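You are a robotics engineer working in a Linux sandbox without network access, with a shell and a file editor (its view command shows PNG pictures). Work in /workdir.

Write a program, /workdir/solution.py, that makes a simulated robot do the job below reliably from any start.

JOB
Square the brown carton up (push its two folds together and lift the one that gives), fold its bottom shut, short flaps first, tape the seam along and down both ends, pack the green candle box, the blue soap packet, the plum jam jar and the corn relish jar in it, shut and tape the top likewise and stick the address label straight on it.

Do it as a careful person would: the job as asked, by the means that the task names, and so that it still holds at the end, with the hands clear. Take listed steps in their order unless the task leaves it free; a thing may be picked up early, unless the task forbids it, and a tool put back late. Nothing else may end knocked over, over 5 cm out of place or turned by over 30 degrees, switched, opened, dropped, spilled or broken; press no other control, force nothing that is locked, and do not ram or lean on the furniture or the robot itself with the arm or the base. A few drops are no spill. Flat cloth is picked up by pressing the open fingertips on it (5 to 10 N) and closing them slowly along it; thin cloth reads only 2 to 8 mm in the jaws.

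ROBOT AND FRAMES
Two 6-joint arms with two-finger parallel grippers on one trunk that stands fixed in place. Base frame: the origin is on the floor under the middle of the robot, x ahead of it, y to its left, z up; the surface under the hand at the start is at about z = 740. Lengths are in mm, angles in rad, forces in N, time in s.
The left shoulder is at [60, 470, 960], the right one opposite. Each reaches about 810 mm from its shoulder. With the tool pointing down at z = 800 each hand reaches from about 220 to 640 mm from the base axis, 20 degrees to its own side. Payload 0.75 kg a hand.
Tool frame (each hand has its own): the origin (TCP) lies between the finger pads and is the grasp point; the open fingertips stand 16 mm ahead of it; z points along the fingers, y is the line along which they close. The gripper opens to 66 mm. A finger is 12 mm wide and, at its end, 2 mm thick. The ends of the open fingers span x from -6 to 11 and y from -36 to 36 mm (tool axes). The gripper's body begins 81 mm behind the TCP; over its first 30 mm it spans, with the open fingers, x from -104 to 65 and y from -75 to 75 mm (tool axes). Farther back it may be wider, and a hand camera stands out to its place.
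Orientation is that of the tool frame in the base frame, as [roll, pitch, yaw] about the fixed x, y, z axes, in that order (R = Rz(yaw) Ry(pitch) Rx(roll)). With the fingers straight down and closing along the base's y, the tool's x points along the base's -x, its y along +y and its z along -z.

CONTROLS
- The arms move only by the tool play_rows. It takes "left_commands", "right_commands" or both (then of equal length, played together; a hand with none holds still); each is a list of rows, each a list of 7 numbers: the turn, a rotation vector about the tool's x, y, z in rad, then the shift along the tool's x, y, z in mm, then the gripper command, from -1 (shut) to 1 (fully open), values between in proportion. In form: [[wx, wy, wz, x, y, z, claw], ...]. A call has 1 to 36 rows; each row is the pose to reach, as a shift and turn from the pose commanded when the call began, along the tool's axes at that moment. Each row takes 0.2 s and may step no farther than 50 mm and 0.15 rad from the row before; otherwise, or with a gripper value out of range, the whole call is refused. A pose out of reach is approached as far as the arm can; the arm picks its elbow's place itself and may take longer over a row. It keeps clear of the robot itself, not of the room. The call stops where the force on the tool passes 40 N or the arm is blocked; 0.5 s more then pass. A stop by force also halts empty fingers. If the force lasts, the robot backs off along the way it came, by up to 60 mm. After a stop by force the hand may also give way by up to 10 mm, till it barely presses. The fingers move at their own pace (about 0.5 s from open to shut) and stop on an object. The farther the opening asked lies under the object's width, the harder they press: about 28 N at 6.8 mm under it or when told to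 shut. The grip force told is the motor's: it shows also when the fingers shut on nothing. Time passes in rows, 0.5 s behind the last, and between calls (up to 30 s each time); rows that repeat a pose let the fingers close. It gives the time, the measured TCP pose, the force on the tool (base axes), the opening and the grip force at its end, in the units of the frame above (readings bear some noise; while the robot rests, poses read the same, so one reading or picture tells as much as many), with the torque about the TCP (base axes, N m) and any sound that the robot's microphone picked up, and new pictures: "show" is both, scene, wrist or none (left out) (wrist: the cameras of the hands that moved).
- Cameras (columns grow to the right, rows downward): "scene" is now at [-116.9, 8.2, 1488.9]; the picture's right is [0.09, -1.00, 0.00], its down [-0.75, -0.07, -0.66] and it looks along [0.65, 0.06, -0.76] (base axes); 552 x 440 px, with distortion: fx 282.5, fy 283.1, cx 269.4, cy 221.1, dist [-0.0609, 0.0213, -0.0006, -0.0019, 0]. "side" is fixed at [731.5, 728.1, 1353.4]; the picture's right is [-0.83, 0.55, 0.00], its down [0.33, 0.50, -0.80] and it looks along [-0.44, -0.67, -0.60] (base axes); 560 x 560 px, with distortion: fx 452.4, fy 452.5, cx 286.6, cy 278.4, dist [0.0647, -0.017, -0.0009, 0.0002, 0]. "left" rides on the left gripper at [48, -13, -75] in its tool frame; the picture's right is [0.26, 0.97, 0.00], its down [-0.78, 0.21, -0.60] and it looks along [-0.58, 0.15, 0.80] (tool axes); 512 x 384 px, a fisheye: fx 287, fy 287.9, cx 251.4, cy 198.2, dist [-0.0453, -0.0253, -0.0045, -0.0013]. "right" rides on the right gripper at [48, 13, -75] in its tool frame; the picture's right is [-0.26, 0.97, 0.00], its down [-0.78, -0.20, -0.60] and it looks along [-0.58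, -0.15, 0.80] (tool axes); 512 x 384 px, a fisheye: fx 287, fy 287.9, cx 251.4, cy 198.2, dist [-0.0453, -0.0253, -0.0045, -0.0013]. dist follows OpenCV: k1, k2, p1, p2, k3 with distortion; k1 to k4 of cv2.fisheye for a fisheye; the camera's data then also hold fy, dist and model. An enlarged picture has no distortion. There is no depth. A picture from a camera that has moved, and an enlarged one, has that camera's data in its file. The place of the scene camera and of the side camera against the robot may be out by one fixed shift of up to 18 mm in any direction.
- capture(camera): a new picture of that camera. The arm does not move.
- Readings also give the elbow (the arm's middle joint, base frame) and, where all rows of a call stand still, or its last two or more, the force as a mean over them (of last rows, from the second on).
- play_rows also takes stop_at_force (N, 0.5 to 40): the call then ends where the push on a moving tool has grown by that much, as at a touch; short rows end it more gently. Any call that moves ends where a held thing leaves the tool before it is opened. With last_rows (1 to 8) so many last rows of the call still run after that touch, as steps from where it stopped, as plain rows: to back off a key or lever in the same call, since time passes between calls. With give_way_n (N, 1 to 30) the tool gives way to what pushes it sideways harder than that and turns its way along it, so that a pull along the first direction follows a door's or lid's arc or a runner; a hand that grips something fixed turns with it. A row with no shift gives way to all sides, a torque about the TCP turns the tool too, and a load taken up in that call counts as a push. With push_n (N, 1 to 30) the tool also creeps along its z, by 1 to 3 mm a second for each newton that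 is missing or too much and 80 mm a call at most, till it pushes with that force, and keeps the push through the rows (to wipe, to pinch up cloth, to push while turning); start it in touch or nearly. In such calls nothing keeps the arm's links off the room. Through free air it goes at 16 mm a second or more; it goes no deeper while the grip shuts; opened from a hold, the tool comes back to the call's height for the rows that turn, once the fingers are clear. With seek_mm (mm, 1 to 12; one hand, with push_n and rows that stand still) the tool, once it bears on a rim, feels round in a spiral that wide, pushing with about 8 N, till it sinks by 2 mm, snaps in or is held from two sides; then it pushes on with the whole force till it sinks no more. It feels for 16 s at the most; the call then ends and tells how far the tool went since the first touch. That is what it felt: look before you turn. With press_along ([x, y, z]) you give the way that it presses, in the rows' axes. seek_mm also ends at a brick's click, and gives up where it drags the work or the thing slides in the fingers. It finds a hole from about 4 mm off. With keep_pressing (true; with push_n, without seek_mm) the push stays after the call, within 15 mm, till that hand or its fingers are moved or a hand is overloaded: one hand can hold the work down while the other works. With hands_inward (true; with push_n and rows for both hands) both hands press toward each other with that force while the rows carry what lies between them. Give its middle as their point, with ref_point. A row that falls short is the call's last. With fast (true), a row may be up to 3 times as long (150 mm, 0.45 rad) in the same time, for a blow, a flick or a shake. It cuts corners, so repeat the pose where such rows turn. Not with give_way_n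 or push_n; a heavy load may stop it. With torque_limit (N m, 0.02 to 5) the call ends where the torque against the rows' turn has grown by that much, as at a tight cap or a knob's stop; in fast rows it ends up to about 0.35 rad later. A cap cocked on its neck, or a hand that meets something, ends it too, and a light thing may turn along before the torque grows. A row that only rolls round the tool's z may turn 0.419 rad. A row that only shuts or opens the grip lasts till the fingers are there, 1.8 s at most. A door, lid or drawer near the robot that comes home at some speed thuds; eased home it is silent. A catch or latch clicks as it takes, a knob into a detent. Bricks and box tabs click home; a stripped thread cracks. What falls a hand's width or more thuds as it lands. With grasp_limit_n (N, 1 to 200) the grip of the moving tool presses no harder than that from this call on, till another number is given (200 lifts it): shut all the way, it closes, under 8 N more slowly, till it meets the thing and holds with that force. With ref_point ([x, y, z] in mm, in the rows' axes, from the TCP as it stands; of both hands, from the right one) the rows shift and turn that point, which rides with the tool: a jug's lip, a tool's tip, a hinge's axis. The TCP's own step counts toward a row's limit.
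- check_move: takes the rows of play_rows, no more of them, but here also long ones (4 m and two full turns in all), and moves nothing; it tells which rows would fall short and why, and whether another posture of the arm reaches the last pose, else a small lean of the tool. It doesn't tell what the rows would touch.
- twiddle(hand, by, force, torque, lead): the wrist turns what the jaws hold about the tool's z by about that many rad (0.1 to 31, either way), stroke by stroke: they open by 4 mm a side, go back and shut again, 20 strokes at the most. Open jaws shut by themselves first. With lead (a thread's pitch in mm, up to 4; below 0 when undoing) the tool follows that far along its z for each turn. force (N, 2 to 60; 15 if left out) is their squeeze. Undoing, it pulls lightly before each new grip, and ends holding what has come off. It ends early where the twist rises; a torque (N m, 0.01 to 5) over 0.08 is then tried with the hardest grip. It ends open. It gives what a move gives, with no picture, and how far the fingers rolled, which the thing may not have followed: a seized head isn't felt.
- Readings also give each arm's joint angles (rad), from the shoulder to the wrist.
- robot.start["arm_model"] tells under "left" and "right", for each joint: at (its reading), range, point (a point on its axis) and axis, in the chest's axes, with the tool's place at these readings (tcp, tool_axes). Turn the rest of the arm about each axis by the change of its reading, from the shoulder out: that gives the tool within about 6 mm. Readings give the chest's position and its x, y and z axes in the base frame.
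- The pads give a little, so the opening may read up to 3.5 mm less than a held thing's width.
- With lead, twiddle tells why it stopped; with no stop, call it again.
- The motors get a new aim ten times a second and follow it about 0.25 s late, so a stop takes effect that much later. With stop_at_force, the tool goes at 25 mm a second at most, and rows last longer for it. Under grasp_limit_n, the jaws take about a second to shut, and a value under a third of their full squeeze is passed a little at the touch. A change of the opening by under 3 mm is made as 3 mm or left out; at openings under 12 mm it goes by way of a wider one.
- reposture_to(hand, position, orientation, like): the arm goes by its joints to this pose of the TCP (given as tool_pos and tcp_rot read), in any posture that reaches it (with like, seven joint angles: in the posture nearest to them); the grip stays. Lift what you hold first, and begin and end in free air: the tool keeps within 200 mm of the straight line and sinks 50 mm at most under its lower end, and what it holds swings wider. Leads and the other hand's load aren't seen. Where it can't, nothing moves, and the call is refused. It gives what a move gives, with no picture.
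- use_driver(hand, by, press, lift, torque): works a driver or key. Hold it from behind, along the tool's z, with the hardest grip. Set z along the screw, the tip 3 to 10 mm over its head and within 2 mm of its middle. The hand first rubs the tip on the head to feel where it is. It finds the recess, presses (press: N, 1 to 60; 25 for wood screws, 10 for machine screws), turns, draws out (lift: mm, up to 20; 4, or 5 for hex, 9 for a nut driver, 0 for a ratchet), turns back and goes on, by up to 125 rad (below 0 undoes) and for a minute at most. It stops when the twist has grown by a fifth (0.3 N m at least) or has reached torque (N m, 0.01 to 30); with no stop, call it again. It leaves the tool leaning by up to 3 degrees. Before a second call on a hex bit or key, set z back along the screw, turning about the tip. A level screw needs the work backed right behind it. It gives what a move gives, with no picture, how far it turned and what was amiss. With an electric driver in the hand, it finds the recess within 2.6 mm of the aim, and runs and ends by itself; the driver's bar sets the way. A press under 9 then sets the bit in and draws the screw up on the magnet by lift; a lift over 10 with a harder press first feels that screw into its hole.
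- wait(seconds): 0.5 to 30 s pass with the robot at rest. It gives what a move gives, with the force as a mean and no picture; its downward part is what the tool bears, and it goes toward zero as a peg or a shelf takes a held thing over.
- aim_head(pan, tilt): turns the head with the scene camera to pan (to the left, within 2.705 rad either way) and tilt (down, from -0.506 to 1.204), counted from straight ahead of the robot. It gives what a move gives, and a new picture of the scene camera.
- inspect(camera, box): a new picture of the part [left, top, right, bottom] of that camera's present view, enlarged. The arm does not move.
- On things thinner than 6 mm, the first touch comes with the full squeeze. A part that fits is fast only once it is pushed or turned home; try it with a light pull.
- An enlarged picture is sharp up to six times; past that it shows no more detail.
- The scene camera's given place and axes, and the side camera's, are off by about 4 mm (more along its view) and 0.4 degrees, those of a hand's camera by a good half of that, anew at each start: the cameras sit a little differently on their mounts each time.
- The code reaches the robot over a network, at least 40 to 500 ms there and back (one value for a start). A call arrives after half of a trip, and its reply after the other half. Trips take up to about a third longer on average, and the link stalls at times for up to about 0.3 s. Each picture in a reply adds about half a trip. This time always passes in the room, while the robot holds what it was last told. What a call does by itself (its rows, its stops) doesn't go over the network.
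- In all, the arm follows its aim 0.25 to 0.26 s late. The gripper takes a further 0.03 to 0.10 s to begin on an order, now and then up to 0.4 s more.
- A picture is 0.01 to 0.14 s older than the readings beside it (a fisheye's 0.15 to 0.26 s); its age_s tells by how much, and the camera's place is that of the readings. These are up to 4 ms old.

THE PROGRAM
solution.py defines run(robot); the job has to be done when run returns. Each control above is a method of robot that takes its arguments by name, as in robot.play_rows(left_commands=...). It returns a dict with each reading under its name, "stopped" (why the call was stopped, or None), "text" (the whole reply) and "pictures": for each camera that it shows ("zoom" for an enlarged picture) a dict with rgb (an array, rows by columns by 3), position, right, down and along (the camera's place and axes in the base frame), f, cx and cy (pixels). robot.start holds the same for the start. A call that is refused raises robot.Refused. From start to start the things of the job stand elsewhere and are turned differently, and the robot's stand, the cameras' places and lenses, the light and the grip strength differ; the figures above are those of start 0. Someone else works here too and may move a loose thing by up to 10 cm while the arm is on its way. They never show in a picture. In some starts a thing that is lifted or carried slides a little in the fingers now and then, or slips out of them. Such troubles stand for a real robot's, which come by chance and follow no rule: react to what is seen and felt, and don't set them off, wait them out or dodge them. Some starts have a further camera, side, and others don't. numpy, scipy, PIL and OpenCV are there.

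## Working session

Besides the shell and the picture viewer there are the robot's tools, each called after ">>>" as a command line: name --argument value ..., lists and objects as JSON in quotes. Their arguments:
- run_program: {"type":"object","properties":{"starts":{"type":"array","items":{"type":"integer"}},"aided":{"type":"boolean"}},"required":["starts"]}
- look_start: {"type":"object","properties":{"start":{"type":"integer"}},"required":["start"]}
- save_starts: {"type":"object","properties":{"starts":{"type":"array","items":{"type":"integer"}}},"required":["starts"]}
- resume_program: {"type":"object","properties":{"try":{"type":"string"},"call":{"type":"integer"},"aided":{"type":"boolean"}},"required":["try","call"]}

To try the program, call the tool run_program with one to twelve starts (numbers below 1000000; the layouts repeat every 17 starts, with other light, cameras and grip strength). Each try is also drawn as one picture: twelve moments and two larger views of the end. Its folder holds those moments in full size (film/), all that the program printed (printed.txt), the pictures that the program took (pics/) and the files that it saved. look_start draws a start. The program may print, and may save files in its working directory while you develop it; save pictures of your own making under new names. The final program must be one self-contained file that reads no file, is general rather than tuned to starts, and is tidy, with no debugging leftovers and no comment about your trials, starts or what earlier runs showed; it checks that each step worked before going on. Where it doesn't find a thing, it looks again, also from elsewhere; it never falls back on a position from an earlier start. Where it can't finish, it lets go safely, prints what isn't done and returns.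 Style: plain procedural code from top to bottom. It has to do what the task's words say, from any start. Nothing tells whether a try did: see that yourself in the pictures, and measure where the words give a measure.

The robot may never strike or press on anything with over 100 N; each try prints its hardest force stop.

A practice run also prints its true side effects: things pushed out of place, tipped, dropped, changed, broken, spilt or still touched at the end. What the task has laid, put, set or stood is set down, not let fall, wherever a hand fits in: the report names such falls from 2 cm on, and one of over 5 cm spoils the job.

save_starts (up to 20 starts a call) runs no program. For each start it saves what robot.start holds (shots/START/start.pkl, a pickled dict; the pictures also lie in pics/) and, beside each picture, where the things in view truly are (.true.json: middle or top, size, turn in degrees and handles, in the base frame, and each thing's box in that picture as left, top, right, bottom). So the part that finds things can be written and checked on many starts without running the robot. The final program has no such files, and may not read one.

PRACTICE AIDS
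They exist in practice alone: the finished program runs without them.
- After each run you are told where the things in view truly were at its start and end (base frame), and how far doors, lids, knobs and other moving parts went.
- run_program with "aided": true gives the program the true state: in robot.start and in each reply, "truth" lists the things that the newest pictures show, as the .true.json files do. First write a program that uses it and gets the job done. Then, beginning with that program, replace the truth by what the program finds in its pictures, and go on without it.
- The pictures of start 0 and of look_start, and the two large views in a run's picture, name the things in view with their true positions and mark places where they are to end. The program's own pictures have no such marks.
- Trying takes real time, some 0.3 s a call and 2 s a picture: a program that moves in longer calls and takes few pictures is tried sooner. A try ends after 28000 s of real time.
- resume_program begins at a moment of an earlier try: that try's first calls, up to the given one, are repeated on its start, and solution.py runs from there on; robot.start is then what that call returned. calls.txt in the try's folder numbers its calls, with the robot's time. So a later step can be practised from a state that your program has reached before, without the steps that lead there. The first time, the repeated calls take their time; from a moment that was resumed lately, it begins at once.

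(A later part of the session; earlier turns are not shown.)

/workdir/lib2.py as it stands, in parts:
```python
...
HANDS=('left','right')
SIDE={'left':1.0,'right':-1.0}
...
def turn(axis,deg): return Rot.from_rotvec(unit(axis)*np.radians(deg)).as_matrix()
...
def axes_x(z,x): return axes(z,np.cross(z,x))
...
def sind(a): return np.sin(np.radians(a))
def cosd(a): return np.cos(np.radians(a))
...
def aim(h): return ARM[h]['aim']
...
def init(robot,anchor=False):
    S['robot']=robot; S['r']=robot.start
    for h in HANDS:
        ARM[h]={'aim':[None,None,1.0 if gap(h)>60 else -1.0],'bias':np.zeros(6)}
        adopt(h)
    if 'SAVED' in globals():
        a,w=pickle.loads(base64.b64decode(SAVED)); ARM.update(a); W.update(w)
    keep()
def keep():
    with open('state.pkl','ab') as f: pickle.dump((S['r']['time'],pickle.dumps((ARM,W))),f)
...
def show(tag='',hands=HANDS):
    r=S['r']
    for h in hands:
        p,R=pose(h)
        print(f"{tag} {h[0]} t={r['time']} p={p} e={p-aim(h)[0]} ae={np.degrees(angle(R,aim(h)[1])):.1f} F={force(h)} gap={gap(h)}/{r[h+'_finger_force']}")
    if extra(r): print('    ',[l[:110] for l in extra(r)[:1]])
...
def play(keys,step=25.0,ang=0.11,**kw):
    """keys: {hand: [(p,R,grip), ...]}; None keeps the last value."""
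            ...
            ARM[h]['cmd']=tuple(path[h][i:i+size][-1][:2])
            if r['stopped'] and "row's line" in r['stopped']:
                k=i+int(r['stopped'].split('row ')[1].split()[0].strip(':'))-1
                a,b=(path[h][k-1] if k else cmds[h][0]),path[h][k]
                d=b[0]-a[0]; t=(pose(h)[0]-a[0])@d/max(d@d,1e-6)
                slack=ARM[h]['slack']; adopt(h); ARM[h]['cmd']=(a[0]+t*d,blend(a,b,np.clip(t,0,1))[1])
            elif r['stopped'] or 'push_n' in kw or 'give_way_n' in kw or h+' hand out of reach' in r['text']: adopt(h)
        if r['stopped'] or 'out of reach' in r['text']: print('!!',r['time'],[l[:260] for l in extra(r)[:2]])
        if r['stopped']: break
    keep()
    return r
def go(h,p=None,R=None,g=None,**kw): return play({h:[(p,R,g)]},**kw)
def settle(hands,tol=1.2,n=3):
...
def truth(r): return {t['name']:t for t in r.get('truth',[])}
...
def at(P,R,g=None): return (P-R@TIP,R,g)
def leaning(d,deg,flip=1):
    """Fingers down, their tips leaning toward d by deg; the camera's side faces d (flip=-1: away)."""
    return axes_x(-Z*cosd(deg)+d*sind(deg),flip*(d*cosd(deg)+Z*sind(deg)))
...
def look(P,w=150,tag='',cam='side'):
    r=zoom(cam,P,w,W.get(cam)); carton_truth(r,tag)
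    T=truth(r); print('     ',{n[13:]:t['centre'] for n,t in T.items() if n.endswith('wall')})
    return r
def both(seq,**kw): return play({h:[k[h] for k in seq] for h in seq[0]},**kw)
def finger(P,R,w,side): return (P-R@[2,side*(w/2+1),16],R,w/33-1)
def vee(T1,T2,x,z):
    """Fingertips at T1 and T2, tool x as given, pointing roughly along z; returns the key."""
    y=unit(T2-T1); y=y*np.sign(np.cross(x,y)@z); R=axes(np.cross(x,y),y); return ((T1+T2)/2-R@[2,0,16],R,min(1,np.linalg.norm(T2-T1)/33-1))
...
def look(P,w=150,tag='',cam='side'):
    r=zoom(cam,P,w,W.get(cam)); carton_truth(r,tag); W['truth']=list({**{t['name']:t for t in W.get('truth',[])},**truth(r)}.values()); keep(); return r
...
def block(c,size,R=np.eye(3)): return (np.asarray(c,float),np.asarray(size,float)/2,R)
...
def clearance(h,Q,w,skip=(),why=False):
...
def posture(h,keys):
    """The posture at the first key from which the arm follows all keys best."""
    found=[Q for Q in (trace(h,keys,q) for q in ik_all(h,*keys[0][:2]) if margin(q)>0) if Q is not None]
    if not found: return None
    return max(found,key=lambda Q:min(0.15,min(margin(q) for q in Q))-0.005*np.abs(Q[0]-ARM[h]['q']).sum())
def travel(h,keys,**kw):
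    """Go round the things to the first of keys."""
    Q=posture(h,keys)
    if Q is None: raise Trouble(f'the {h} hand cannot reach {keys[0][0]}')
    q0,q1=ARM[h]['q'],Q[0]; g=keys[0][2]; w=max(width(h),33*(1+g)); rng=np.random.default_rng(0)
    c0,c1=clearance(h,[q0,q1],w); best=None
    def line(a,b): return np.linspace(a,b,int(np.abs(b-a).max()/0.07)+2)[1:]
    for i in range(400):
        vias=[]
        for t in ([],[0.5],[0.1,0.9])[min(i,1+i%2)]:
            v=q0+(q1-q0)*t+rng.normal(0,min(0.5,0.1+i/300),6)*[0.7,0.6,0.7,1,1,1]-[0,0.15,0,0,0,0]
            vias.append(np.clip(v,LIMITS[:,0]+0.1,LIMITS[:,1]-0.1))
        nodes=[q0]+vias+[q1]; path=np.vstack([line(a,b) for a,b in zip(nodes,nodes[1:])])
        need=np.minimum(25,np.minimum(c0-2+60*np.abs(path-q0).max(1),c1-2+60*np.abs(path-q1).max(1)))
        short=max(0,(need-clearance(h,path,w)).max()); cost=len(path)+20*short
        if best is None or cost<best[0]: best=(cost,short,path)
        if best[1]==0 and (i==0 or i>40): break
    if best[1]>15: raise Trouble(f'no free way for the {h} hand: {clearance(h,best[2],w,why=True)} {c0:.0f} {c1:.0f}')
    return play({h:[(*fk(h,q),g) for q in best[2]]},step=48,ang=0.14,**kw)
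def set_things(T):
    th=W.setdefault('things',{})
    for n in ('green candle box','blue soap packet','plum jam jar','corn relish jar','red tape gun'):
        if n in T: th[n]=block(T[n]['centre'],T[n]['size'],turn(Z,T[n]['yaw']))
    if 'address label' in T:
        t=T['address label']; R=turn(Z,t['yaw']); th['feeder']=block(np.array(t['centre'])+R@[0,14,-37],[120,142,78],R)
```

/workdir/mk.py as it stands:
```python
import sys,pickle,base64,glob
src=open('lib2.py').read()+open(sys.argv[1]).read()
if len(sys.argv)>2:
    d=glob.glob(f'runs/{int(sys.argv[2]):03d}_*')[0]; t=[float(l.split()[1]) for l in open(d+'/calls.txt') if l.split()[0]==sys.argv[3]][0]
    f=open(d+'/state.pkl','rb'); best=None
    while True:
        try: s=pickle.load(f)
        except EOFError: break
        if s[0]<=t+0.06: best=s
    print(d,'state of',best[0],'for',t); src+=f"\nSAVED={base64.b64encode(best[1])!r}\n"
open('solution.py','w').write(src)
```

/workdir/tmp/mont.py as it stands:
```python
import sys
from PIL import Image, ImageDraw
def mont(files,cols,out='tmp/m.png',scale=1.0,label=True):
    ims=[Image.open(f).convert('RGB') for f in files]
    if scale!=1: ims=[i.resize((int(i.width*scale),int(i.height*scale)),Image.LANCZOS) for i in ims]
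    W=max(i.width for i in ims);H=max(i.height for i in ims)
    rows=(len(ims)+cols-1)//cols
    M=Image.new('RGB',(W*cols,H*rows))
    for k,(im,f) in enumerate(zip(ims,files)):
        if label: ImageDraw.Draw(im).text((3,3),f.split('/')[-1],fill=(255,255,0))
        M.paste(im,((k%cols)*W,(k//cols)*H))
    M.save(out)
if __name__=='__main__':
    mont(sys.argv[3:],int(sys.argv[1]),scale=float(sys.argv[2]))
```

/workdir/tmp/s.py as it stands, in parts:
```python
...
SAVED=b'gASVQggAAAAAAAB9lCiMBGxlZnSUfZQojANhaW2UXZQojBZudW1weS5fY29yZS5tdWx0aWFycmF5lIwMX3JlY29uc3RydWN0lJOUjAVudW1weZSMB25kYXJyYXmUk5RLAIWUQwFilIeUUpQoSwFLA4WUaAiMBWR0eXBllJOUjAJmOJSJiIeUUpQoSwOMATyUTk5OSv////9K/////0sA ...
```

>>> resume_program --try "026_start3" --call 26 --aided true

```text
start 3: the program ran to its end; ended at 111 s after 26 calls; force stops 0; side effects: farm carton back is still touched; farm carton left bottom is still touched; picture: runs/031_start3/film.png
truly, at the start (base frame, mm): brown carton middle [415.0, 5.0, 742.0], turned -90.0 degrees; green candle box middle [415.0, 325.0, 760.0], turned 98.0 degrees; brown carton inside top [370.0, 5.0, 828.0], turned -90.0 degrees; blue soap packet middle [410.0, 198.0, 755.0], turned -4.0 degrees; plum jam jar middle [311.0, 368.0, 773.0], turned 159.0 degrees; corn relish jar middle [305.0, 205.0, 773.0], turned -90.0 degrees; address label middle [495.0, -400.0, 815.0], turned -90.0 degrees; red tape gun middle [550.0, 306.0, 769.0], turned -82.0 degrees; brown carton front bottom flap middle [321.0, 5.0, 742.0], turned to 0.0 degrees (shut 90.0, open 0.0); brown carton left bottom flap middle [325.0, 40.0, 749.0], turned to 0.0 degrees (shut 90.0, open 0.0); brown carton back bottom flap middle [321.0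, -165.0, 752.0], turned to 0.0 degrees (shut 90.0, open 0.0); brown carton left wall middle [415.0, 40.0, 749.0], turned to 2.0 degrees (shut 90.0, open 0.0); brown carton back wall middle [415.0, -165.0, 752.0], turned to 178.0 degrees (shut 90.0, open 0.0); brown carton left top flap middle [505.0, 40.0, 749.0], turned to 0.0 degrees (shut 90.0, open 0.0); brown carton front top flap middle [509.0, 5.0, 742.0], turned to 0.0 degrees (shut 90.0, open 0.0); brown carton back top flap middle [509.0, -165.0, 752.0], turned to 0.0 degrees (shut 90.0, open 0.0)
truly, at the end (base frame, mm): brown carton middle [386.0, -142.0, 821.0], turned -96.0 degrees; green candle box middle [415.0, 325.0, 760.0], turned 98.0 degrees; brown carton inside top [411.0, -148.0, 915.0], turned -96.0 degrees; blue soap packet middle [468.0, 235.0, 755.0], turned -4.0 degrees; plum jam jar middle [311.0, 368.0, 773.0], turned 159.0 degrees; corn relish jar middle [305.0, 205.0, 773.0], turned -90.0 degrees; address label middle [495.0, -400.0, 815.0], turned -90.0 degrees; brown carton left bottom flap middle [392.0, 7.0, 946.0], turned to 22.6 degrees (shut 90.0, open 0.0); brown carton left wall middle [451.0, 18.0, 881.0], turned to 122.9 degrees (shut 90.0, open 0.0); brown carton right wall middle [428.0, -224.0, 872.0], turned to 122.9 degrees (shut 90.0, open 0.0); brown carton back wall middle [493.0, -65.0, 933.0], turned to 57.1 degrees (shut 90.0, open 0.0); brown carton right top flap middle [496.0, -239.0, 817.0], turned to -16.5 degrees (shut 90.0, open 0.0); brown carton back top flap middle [562.0, -69.0, 870.0], turned to -0.8 degrees (shut 90.0, open 0.0); brown carton right bottom flap middle [361.0, -220.0, 933.0], turned to -0.0 degrees (shut 90.0, open 0.0); brown carton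 back bottom flap middle [430.0, -61.0, 1002.0], turned to -11.5 degrees (shut 90.0, open 0.0); brown carton front top flap middle [461.0, -147.0, 766.0], turned to 14.7 degrees (shut 90.0, open 0.0)
truly, parts that move: brown carton front bottom flap turns from 90 (shut) to 0 (open) degrees: 0 at the start, 0 to 0 on the way, 0 at the end; brown carton left bottom flap turns from 90 (shut) to 0 (open) degrees: 0 at the start, 0 to 35.5 on the way, 22.6 at the end; brown carton back bottom flap turns from 90 (shut) to 0 (open) degrees: 0 at the start, -26.9 to 0 on the way, -11.5 at the end; brown carton left wall turns from 90 (shut) to 0 (open) degrees: 2 at the start, 2 to 135 on the way, 122.9 at the end; brown carton back wall turns from 90 (shut) to 0 (open) degrees: 178 at the start, 45 to 178 on the way, 57.1 at the end; brown carton left top flap turns from 90 (shut) to 0 (open) degrees: 0 at the start, 0 to 1.4 on the way, 1.4 at the end; brown carton front top flap turns from 90 (shut) to 0 (open) degrees: 0 at the start, 0 to 32.2 on the way, 14.7 at the end; brown carton back top flap turns from 90 (shut) to 0 (open) degrees: 0 at the start, -0.8 to 0 on the way, -0.8 at the end
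 t=89.2 p=[360.   -5.9 823. ] e=[0. 0. 0.] ae=0.0 F=[ 1.1  0.3 -1.5] gap=65.9/0.1
clamp r t=89.2 p=[ 413.4 -261.1  914.6] e=[0. 0. 0.] ae=0.0 F=[-0.7 -0.5  2.7] gap=41.7/1.3
     ['stopped in row 4 (right hand): the held thing left the tool; the commanded pose is now the measured one']
 TRUTH c=[421.0, -150.0, 742.0] yaw=-87.0 tilt=0 z=[740.0, 744.0]  bbf=0 btf=0 bw=86 lbf=2 ltf=0 lw=94 rbf=-0 rtf=-0 rw=94
lifted l t=93.3 p=[350.4  69.5 943.2] e=[ 0.8 -1.5 -9.7] ae=0.9 F=[ 4.  -1.3 -3.7] gap=65.9/0.0
lifted r t=93.3 p=[ 437.5 -179.8 1005.2] e=[ 3.8 -5.4  3.7] ae=1.7 F=[-5.5 -3.2 -0.2] gap=41.3/0.9
 TRUTH c=[361.0, -84.0, 818.0] yaw=-83.0 tilt=32 z=[785.0, 852.0]  bbf=0 bw=82 fbf=0 lbf=1 ltf=0 lw=98 rbf=-0 rtf=-0 rw=98
rolled l t=96.3 p=[394.6  71.  976.1] e=[ 0.6  0.  -6.2] ae=0.5 F=[-6.9  7.8  0.5] gap=65.9/0.1
rolled r t=96.3 p=[ 491.2 -180.5  968.4] e=[10.  -7.  22.1] ae=3.9 F=[-2.4 -5.9 11.5] gap=42.1/2.1
 TRUTH c=[367.0, -81.0, 838.0] yaw=-84.0 tilt=47 z=[795.0, 881.0]  bbf=0 btf=0 bw=82 lbf=12 ltf=-0 lw=98 rbf=-0 rtf=-0 rw=98
down l t=100.1 p=[374.8 111.3 923.6] e=[ 0.8  0.3 -6.7] ae=1.0 F=[-4.5  2.   1.3] gap=65.9/0.2
down r t=100.1 p=[ 468.2 -135.7  906.5] e=[ 7.  -2.2 12.2] ae=2.3 F=[ 1.6 -0.4  8. ] gap=41.3/1.4
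 TRUTH c=[363.0, -114.0, 830.0] yaw=-91.0 tilt=45 z=[791.0, 868.0]  bbf=-2 btf=-0 bw=45 ftf=9 lbf=5 lw=135 rbf=-0 rtf=-5 rw=135
fold 45 l t=103.0 p=[376.8 101.7 922.1] e=[ 2.8  2.4 -7.7] ae=0.6 F=[-3.5  9.7 -3.8] gap=61.6/0.0
fold 45 r t=103.0 p=[ 472.3 -140.9  904. ] e=[11.1 -7.4  9.7] ae=2.6 F=[ 5.4 -5.1 10.9] gap=41.3/1.0
 TRUTH c=[363.0, -117.0, 832.0] yaw=-91.0 tilt=46 z=[790.0, 874.0]  bbf=-5 bw=45 ftf=11 lbf=9 ltf=1 lw=135 rbf=-0 rtf=-7 rw=135
fold 90 l t=105.7 p=[378.5  91.9 917.8] e=[ 4.5  4.9 -4. ] ae=0.2 F=[-8.2 17.   2.5] gap=47.6/0.1
fold 90 r t=105.7 p=[ 476.1 -147.9  902. ] e=[ 14.9 -14.4   7.7] ae=3.2 F=[ 8.4 -8.5  9.6] gap=41.7/1.3
 TRUTH c=[363.0, -119.0, 836.0] yaw=-93.0 tilt=49 z=[789.0, 883.0]  bbf=-17 bw=45 ftf=14 lbf=25 ltf=1 lw=135 rbf=-0 rtf=-12 rw=135
fold 125 l t=108.3 p=[379.6  87.  916.1] e=[5.6 4.6 3.9] ae=0.7 F=[-11.1  21.8   7.2] gap=33.5/0.0
fold 125 r t=108.3 p=[ 480.9 -158.6  896.8] e=[ 19.7 -25.1   2.5] ae=3.8 F=[  8.2 -14.4   7.8] gap=42.1/2.3
 TRUTH c=[368.0, -128.0, 813.0] yaw=-99.0 tilt=46 z=[759.0, 866.0]  bbf=-27 btf=-1 bw=45 ftf=32 lbf=36 lw=135 rbf=-0 rtf=-39 rw=135
 TRUTH c=[386.0, -142.0, 821.0] yaw=-96.0 tilt=43 z=[780.0, 861.0]  bbf=-12 btf=-1 bw=57 ftf=15 lbf=23 lw=123 rbf=-0 rtf=-16 rw=123
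```

```bash
cd /workdir && cut -c1-200 runs/031_start3/printed.txt | head -8; python3 tmp/mont.py 3 0.8 $(ls runs/031_start3/pics/*zoom.png | tail -9 | head -6)
```

```text
 TRUTH c=[419.0, -149.0, 742.0] yaw=-88.0 tilt=0 z=[740.0, 745.0]  bbf=0 btf=0 bw=80 lbf=0 ltf=0 lw=100 rbf=-0 rtf=-0 rw=100
!! 66.7 ['stopped in row 2 (right hand): the held thing left the tool; the commanded pose is now the measured one']
beside l t=87.0 p=[355.4  12.4 825. ] e=[-0.8  0.2 -2.4] ae=0.6 F=[ 1.4 -0.6  0.7] gap=65.9/0.1
beside r t=87.0 p=[ 410.3 -251.6  913.5] e=[ 0.   1.  -0.2] ae=0.2 F=[-0.3 -0.3  3.8] gap=42.5/3.0
 TRUTH c=[419.0, -149.0, 742.0] yaw=-88.0 tilt=0 z=[740.0, 743.0]  bbf=0 btf=0 bw=83 lbf=0 ltf=0 lw=97 rbf=-0 rtf=-0 rw=97
!! 89.2 ['stopped in row 4 (right hand): the held thing left the tool; the commanded pose is now the measured one']
clamp l t=89.2 p=[360.   -5.9 823. ] e=[0. 0. 0.] ae=0.0 F=[ 1.1  0.3 -1.5] gap=65.9/0.1
clamp r t=89.2 p=[ 413.4 -261.1  914.6] e=[0. 0. 0.] ae=0.0 F=[-0.7 -0.5  2.7] gap=41.7/1.3
```

View /workdir/tmp/m.png

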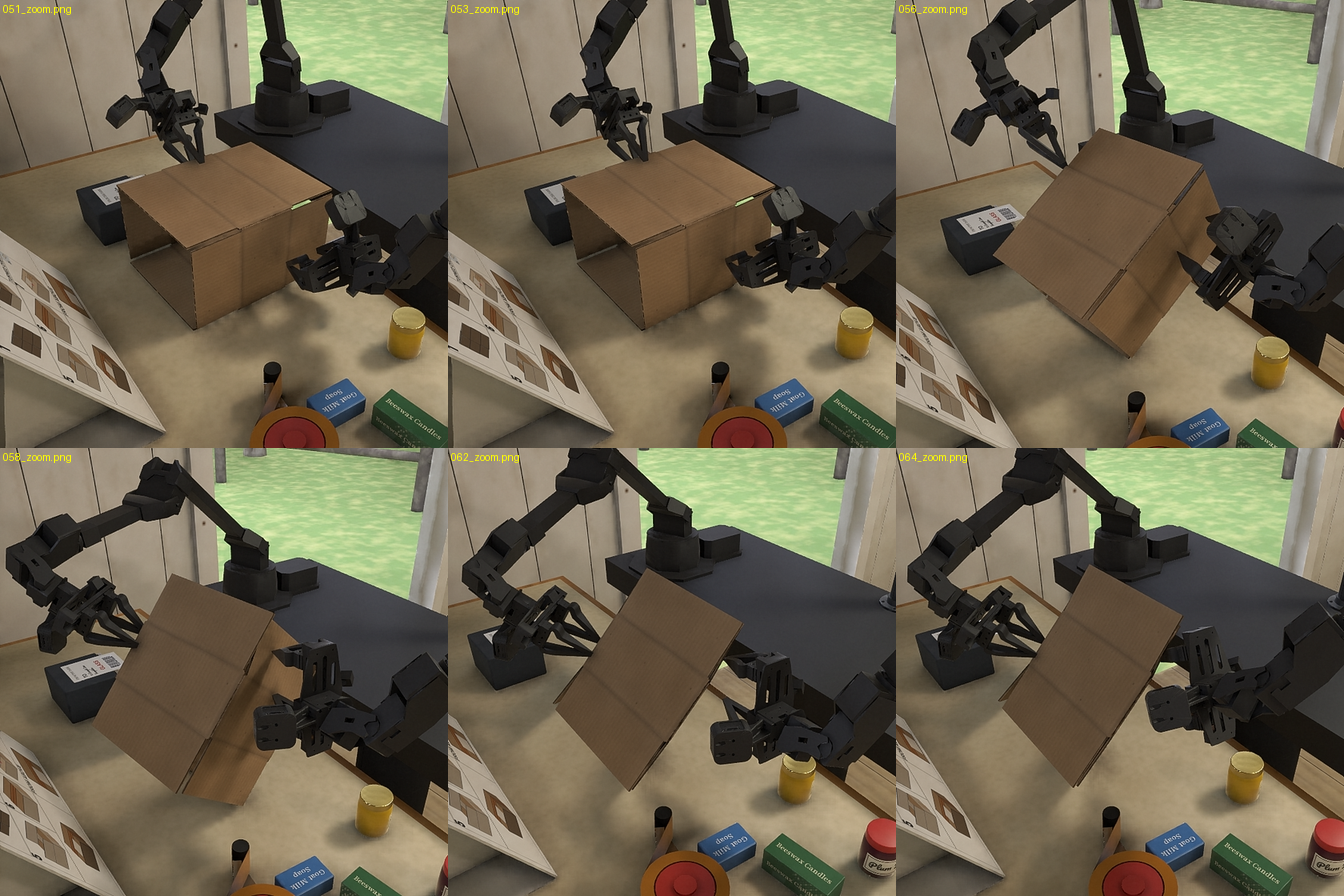

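```bash
cd /workdir
python3 - <<'EOF'
s=open('lib2.py').read()
s=s.replace("""        if r['stopped']: break
    keep()""","""        if r['stopped'] and 'held thing' in r['stopped'] and not ARM['left'].get('holds') and not ARM['right'].get('holds'):
            k=(i+int(r['stopped'].split('row ')[1].split()[0].strip(':'))-1)*len(want[h])//N
            return play({h:want[h][k:] for h in want},step,ang,**kw)
        if r['stopped']: break
    keep()""")
open('lib2.py','w').write(s)
EOF
cat > e2.py <<'EOF'
def run(robot):
    init(robot)
    T=truth(look(np.array([420,-140,850.]),200)); C=np.array([419,-149,828.]); y0=-2
    W['things']={'carton':block(C,[271,244,174])}; set_things(T)
    A,E=-28,30
    def lying(yaw): return turn(Z,-yaw)
    def touch(h,C,yaw,roll,press=4): return C+turn(Z,-yaw)@turn(Y,roll)@[A,SIDE[h]*(122-press),-SIDE[h]*E]
    def hold(C,yaw,roll,press=4,tilt=0):
        B=turn(Z,-yaw)
        RL=B@turn(Y,roll)@leaning(-Y,90-tilt,-1); RR=B@axes_x(Y,-X)
        return {'left':at(touch('left',C,yaw,roll,press),RL,-1),'right':at(touch('right',C,yaw,roll,press),RR,-1)}
    def fold(C,yaw,f,out=0):
        B=turn(Z,-yaw); k={}
        for h in HANDS:
            s=SIDE[h]; P=touch(h,C,yaw,90,4-out)
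            Q=C+B@[-s*E,s*(120-42*sind(f)+2*cosd(f)+out),47+42*cosd(f)+2*sind(f)]
            k[h]=vee(P,Q,B@-X,B@(-s*Y-Z))
        return k
    B=lying(y0); F=C+B@[-20,-119,87]
    go('right',*vee(F+B@[0,30,-8],F-Z*45,B@-X,Y),step=8)
    D=np.array([380,-20,873.]); k=hold(C,y0,0,-25,20)
    play({'left':[(aim('left')[0]+Y*30+Z*10,),(aim('left')[0]+Y*60+Z*150,)]})
    travel('left',[k['left']]+[hold(D+Z*50,0,r)['left'] for r in (0,45,90)]+[fold(D,0,f)['left'] for f in (0,45,90,135)]); settle(['left']); show('beside'); look(C,200)
    go('left',*hold(C,y0,0,4,20)['left'],step=6)
    P=touch('right',C,y0,0); R0=aim('right')[1]; R=B@axes_x(Y*cosd(8)+Z*sind(8),-X); s=-np.sign(R[:,1]@Z)
    play({'right':[finger(P,B@axes_x(Y*cosd(t)-Z*sind(t),-X),60,s) for t in (30,15,0,-8)]+[finger(P,R,w,s) for w in (45,30,15,0)]},step=6); show('clamp'); look(C,200)
    H=np.array([400,-60,945.])
    both([hold(C+Z*40,y0,10,4,10),hold(H-Z*15,0,35,4)],step=12,ang=0.08); show('lifted'); look(H,200)
    both([hold(H,0,r,4) for r in (50,70,90)],step=12); show('rolled'); look(H,200)
    both([hold(D+Z*40-X*20,0,90)],step=12); both([hold(D,0,90)],step=5); show('down'); look(D,200)
    k=hold(D,0,90); both([{h:finger(touch(h,D,0,90),k[h][1],w,-np.sign(k[h][1][:,1]@Z)) for h in HANDS} for w in (15,30,45,60)],step=6); look(D,200)
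    last=0
    for f in (45,90,135):
        both([fold(D,0,g) for g in np.linspace(last,f,5)],step=8); show(f'fold {f}'); look(D,200); last=f
    play({h:[(aim(h)[0],None,0.3),(aim(h)[0]+Z*40+SIDE[h]*Y*30,None,0.3),(aim(h)[0]+Z*100+SIDE[h]*Y*90,None,-1)] for h in HANDS},step=10); look(D,200)
EOF
python3 mk.py e2.py 26 26; python3 dry.py 3 2>&1 | grep -v TRUTH | cut -c1-200 | tail -4
```

```text
runs/026_start3 state of 65.3 for 65.3
fold 135 l t=44.9 p=[352.6  79.9 911.4] e=[ 0.6  1.3 -0.2] ae=0.7 F=[0.  0.3 0.1] gap=30.55727244221276/0.0
fold 135 r t=44.9 p=[ 417.3 -120.4  916.4] e=[ 5.3 -1.8  4.8] ae=1.6 F=[-0.7  0.5 -1. ] gap=30.55727244221276/0.1
     ['']
DRY done 26 calls 48.7 s
```

```bash
cd /workdir && sed -i "s/^    A,E=-28,30/    A,E=-28,30; ARM['right']['bias']=np.zeros(6)/" e2.py && sed -i "s/^    q0,q1=ARM\[h\]\['q'\],Q\[0\]; g=/    ARM[h]['bias']=np.zeros(6); q0,q1=ARM[h]['q'],Q[0]; g=/" lib2.py && python3 mk.py e2.py 26 26
```

```text
runs/026_start3 state of 65.3 for 65.3
```

>>> resume_program --try "026_start3" --call 26 --aided true

```text
start 3: the program ran to its end; ended at 117 s after 29 calls; force stops 1, the hardest at 40 N; side effects: farm carton is still touched; farm carton back bottom is still touched; farm carton left bottom is still touched; picture: runs/032_start3/film.png
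truly, at the start (base frame, mm): brown carton middle [415.0, 5.0, 742.0], turned -90.0 degrees; green candle box middle [415.0, 325.0, 760.0], turned 98.0 degrees; brown carton inside top [370.0, 5.0, 828.0], turned -90.0 degrees; blue soap packet middle [410.0, 198.0, 755.0], turned -4.0 degrees; plum jam jar middle [311.0, 368.0, 773.0], turned 159.0 degrees; corn relish jar middle [305.0, 205.0, 773.0], turned -90.0 degrees; address label middle [495.0, -400.0, 815.0], turned -90.0 degrees; red tape gun middle [550.0, 306.0, 769.0], turned -82.0 degrees; brown carton front bottom flap middle [321.0, 5.0, 742.0], turned to 0.0 degrees (shut 90.0, open 0.0); brown carton left bottom flap middle [325.0, 40.0, 749.0], turned to 0.0 degrees (shut 90.0, open 0.0); brown carton back bottom flap middle [321.0, -165.0, 752.0], turned to 0.0 degrees (shut 90.0, open 0.0); brown carton left wall middle [415.0, 40.0, 749.0], turned to 2.0 degrees (shut 90.0, open 0.0); brown carton back wall middle [415.0, -165.0, 752.0], turned to 178.0 degrees (shut 90.0, open 0.0); brown carton left top flap middle [505.0, 40.0, 749.0], turned to 0.0 degrees (shut 90.0, open 0.0); brown carton front top flap middle [509.0, 5.0, 742.0], turned to 0.0 degrees (shut 90.0, open 0.0); brown carton back top flap middle [509.0, -165.0, 752.0], turned to 0.0 degrees (shut 90.0, open 0.0)
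truly, at the end (base frame, mm): brown carton middle [248.0, -57.0, 876.0], turned -127.0 degrees; green candle box middle [415.0, 325.0, 760.0], turned 98.0 degrees; brown carton inside top [317.0, -110.0, 921.0], turned -127.0 degrees; blue soap packet middle [468.0, 235.0, 755.0], turned -4.0 degrees; plum jam jar middle [311.0, 368.0, 773.0], turned 159.0 degrees; corn relish jar middle [305.0, 205.0, 773.0], turned -90.0 degrees; address label middle [495.0, -400.0, 815.0], turned -90.0 degrees; brown carton left bottom flap middle [407.0, 49.0, 966.0], turned to -2.8 degrees (shut 90.0, open 0.0); brown carton left wall middle [407.0, 47.0, 877.0], turned to 132.6 degrees (shut 90.0, open 0.0); brown carton back bottom flap middle [416.0, -41.0, 970.0], turned to 6.6 degrees (shut 90.0, open 0.0); brown carton back wall middle [420.0, -44.0, 877.0], turned to 47.4 degrees (shut 90.0, open 0.0); brown carton back top flap middle [420.0, -43.0, 783.0], turned to 1.0 degrees (shut 90.0, open 0.0); brown carton right bottom flap middle [261.0, -147.0, 966.0], turned to -0.0 degrees (shut 90.0, open 0.0); brown carton left top flap middle [407.0, 47.0, 787.0], turned to -0.0 degrees (shut 90.0, open 0.0); brown carton right wall middle [261.0, -147.0, 876.0], turned to 132.6 degrees (shut 90.0, open 0.0); brown carton front bottom flap middle [248.0, -57.0, 970.0], turned to 0.2 degrees (shut 90.0, open 0.0)
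truly, parts that move: brown carton front bottom flap turns from 90 (shut) to 0 (open) degrees: 0 at the start, 0 to 0.2 on the way, 0.2 at the end; brown carton left bottom flap turns from 90 (shut) to 0 (open) degrees: 0 at the start, -4.9 to 0.1 on the way, -2.8 at the end; brown carton back bottom flap turns from 90 (shut) to 0 (open) degrees: 0 at the start, 0 to 9.5 on the way, 6.6 at the end; brown carton left wall turns from 90 (shut) to 0 (open) degrees: 2 at the start, 2 to 135 on the way, 132.6 at the end; brown carton back wall turns from 90 (shut) to 0 (open) degrees: 178 at the start, 45 to 178 on the way, 47.4 at the end; brown carton left top flap turns from 90 (shut) to 0 (open) degrees: 0 at the start, 0 to 0 on the way, -0 at the end; brown carton front top flap turns from 90 (shut) to 0 (open) degrees: 0 at the start, 0 to 0 on the way, 0 at the end; brown carton back top flap turns from 90 (shut) to 0 (open) degrees: 0 at the start, 0 to 1.7 on the way, 1 at the end
 TRUTH c=[418.0, -176.0, 742.0] yaw=-87.0 tilt=0 z=[740.0, 743.0]  bbf=0 bw=72 fbf=0 lbf=0 ltf=0 lw=108 rbf=-0 rtf=-0 rw=108
lifted l t=97.2 p=[362.9  75.1 918.8] e=[ 0.2  1.1 -6.8] ae=0.9 F=[ 2.7  0.8 -5.2] gap=0.0/18.2
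lifted r t=97.2 p=[ 399.  -194.   971.4] e=[-0.3  0.   0.8] ae=0.3 F=[-0.3 -4.6 -3.3] gap=0.0/18.4
 TRUTH c=[315.0, -94.0, 861.0] yaw=-90.0 tilt=53 z=[808.0, 913.0]  bbf=0 bw=75 fbf=0 lbf=-0 ltf=-0 lw=105 rbf=-0 rtf=-0 rw=105
rolled l t=100.3 p=[376.8  75.  969.3] e=[ 1.8  1.  -3.7] ae=0.4 F=[-1.7  4.4 -4. ] gap=0.0/18.7
rolled r t=100.3 p=[ 436.1 -195.2  972.3] e=[ 1.1 -1.2 -0.7] ae=0.4 F=[-3.7 -4.4  0.1] gap=0.0/18.8
 TRUTH c=[314.0, -90.0, 910.0] yaw=-87.0 tilt=77 z=[857.0, 964.0]  bbf=0 bw=74 fbf=0 lbf=-0 ltf=-0 lw=106 rbf=-0 rtf=-0 rw=106
down l t=104.8 p=[355.9 113.4 903.1] e=[ 0.9 -0.6  2.1] ae=0.3 F=[-4.4  5.9  4.6] gap=0.0/18.6
down r t=104.8 p=[ 417.8 -156.9  903.2] e=[ 2.8 -2.9  2.2] ae=0.6 F=[-2.  -6.9  5. ] gap=0.0/18.9
 TRUTH c=[281.0, -53.0, 876.0] yaw=-87.0 tilt=90 z=[826.0, 927.0]  bbf=0 bw=76 fbf=0 lbf=-0 ltf=-0 lw=104 rbf=-0 rtf=-0 rw=104
 TRUTH c=[280.0, -57.0, 917.0] yaw=-86.0 tilt=85 z=[864.0, 970.0]  bbf=0 btf=1 bw=73 lbf=-0 ltf=0 lw=107 rbf=-0 rtf=-0 rw=107
fold 45 l t=110.1 p=[352.2  98.9 930.9] e=[ 0.2 -0.1 -2.6] ae=0.5 F=[-1.1  3.5 -3.2] gap=56.6/0.1
fold 45 r t=110.1 p=[ 413.3 -139.3  934.3] e=[ 1.3 -0.3  0.8] ae=0.7 F=[ 0.2 -2.7 -2.2] gap=57.3/0.6
 TRUTH c=[307.0, -75.0, 861.0] yaw=-104.0 tilt=52 z=[805.0, 918.0]  bbf=0 btf=1 bw=50 lbf=-0 ltf=0 lw=130 rbf=-0 rtf=-0 rw=130
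fold 90 l t=112.8 p=[355.1  86.4 930. ] e=[3.1 1.  4.3] ae=1.1 F=[-4.1  8.2  3.7] gap=45.2/0.0
fold 90 r t=112.8 p=[ 413.4 -128.4  923.4] e=[ 1.4 -3.  -2.3] ae=1.0 F=[-1.8 -5.5 -0.9] gap=45.6/0.1
 TRUTH c=[224.0, -40.0, 876.0] yaw=-114.0 tilt=90 z=[826.0, 927.0]  bbf=8 btf=1 bw=78 fbf=0 lbf=0 ltf=-0 lw=102 rbf=-0 rw=102
fold 135 l t=115.6 p=[398.1 111.7 951.1] e=[46.1 33.1 39.5] ae=8.5 F=[ 1.5 29.8 23.8] gap=31.2/0.0
fold 135 r t=115.6 p=[ 432.2 -136.7  927.3] e=[ 20.2 -18.1  15.7] ae=1.9 F=[  4.6 -18.9  10.8] gap=30.8/0.0
 TRUTH c=[250.0, -62.0, 875.0] yaw=-129.0 tilt=90 z=[825.0, 926.0]  bbf=10 btf=0 bw=45 fbf=0 lbf=-5 ltf=-0 lw=135 rbf=-0 rw=135
!! 116.7 ['stopped in row 1 (left hand): the force on the tool passed its limit at 40 N (the readings are from after the stop); the commanded pose is now the measured one']
 TRUTH c=[248.0, -57.0, 876.0] yaw=-128.0 tilt=90 z=[826.0, 927.0]  bbf=7 btf=1 bw=47 fbf=0 lbf=-3 ltf=-0 lw=133 rbf=-0 rw=133
```

```bash
cd /workdir && cut -c1-170 runs/032_start3/printed.txt | head -16; python3 tmp/mont.py 4 0.7 $(ls runs/032_start3/pics/*zoom.png | tail -10)
```

```text
 TRUTH c=[419.0, -149.0, 742.0] yaw=-88.0 tilt=0 z=[740.0, 745.0]  bbf=0 btf=0 bw=80 lbf=0 ltf=0 lw=100 rbf=-0 rtf=-0 rw=100
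beside l t=86.8 p=[384.7   9.7 806.7] e=[-0.7 -0.6 -1.5] ae=0.5 F=[ 4.  -2.6 -4.1] gap=0.0/17.9
beside r t=86.8 p=[ 407.  -261.4  908.6] e=[ 1.9  4.6 10. ] ae=1.2 F=[ 1.8 -0.5 14.2] gap=48.8/6.8
 TRUTH c=[418.0, -150.0, 742.0] yaw=-88.0 tilt=0 z=[740.0, 743.0]  bbf=0 btf=0 bw=86 lbf=0 ltf=0 lw=94 rbf=-0 rtf=-0 rw=94
clamp l t=93.5 p=[388.1 -18.1 803.1] e=[ 1.7  0.6 -5.1] ae=0.9 F=[-3.   6.4  1.5] gap=0.0/17.8
clamp r t=93.5 p=[ 399.  -282.   858.2] e=[1.3 1.8 1.4] ae=0.9 F=[-3.9 -3.3  6.6] gap=0.0/19.2
 TRUTH c=[418.0, -176.0, 742.0] yaw=-87.0 tilt=0 z=[740.0, 743.0]  bbf=0 bw=72 fbf=0 lbf=0 ltf=0 lw=108 rbf=-0 rtf=-0 rw=108
lifted l t=97.2 p=[362.9  75.1 918.8] e=[ 0.2  1.1 -6.8] ae=0.9 F=[ 2.7  0.8 -5.2] gap=0.0/18.2
lifted r t=97.2 p=[ 399.  -194.   971.4] e=[-0.3  0.   0.8] ae=0.3 F=[-0.3 -4.6 -3.3] gap=0.0/18.4
 TRUTH c=[315.0, -94.0, 861.0] yaw=-90.0 tilt=53 z=[808.0, 913.0]  bbf=0 bw=75 fbf=0 lbf=-0 ltf=-0 lw=105 rbf=-0 rtf=-0 rw=105
rolled l t=100.3 p=[376.8  75.  969.3] e=[ 1.8  1.  -3.7] ae=0.4 F=[-1.7  4.4 -4. ] gap=0.0/18.7
rolled r t=100.3 p=[ 436.1 -195.2  972.3] e=[ 1.1 -1.2 -0.7] ae=0.4 F=[-3.7 -4.4  0.1] gap=0.0/18.8
 TRUTH c=[314.0, -90.0, 910.0] yaw=-87.0 tilt=77 z=[857.0, 964.0]  bbf=0 bw=74 fbf=0 lbf=-0 ltf=-0 lw=106 rbf=-0 rtf=-0 rw=106
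down l t=104.8 p=[355.9 113.4 903.1] e=[ 0.9 -0.6  2.1] ae=0.3 F=[-4.4  5.9  4.6] gap=0.0/18.6
down r t=104.8 p=[ 417.8 -156.9  903.2] e=[ 2.8 -2.9  2.2] ae=0.6 F=[-2.  -6.9  5. ] gap=0.0/18.9
 TRUTH c=[281.0, -53.0, 876.0] yaw=-87.0 tilt=90 z=[826.0, 927.0]  bbf=0 bw=76 fbf=0 lbf=-0 ltf=-0 lw=104 rbf=-0 rtf=-0 rw=104
```

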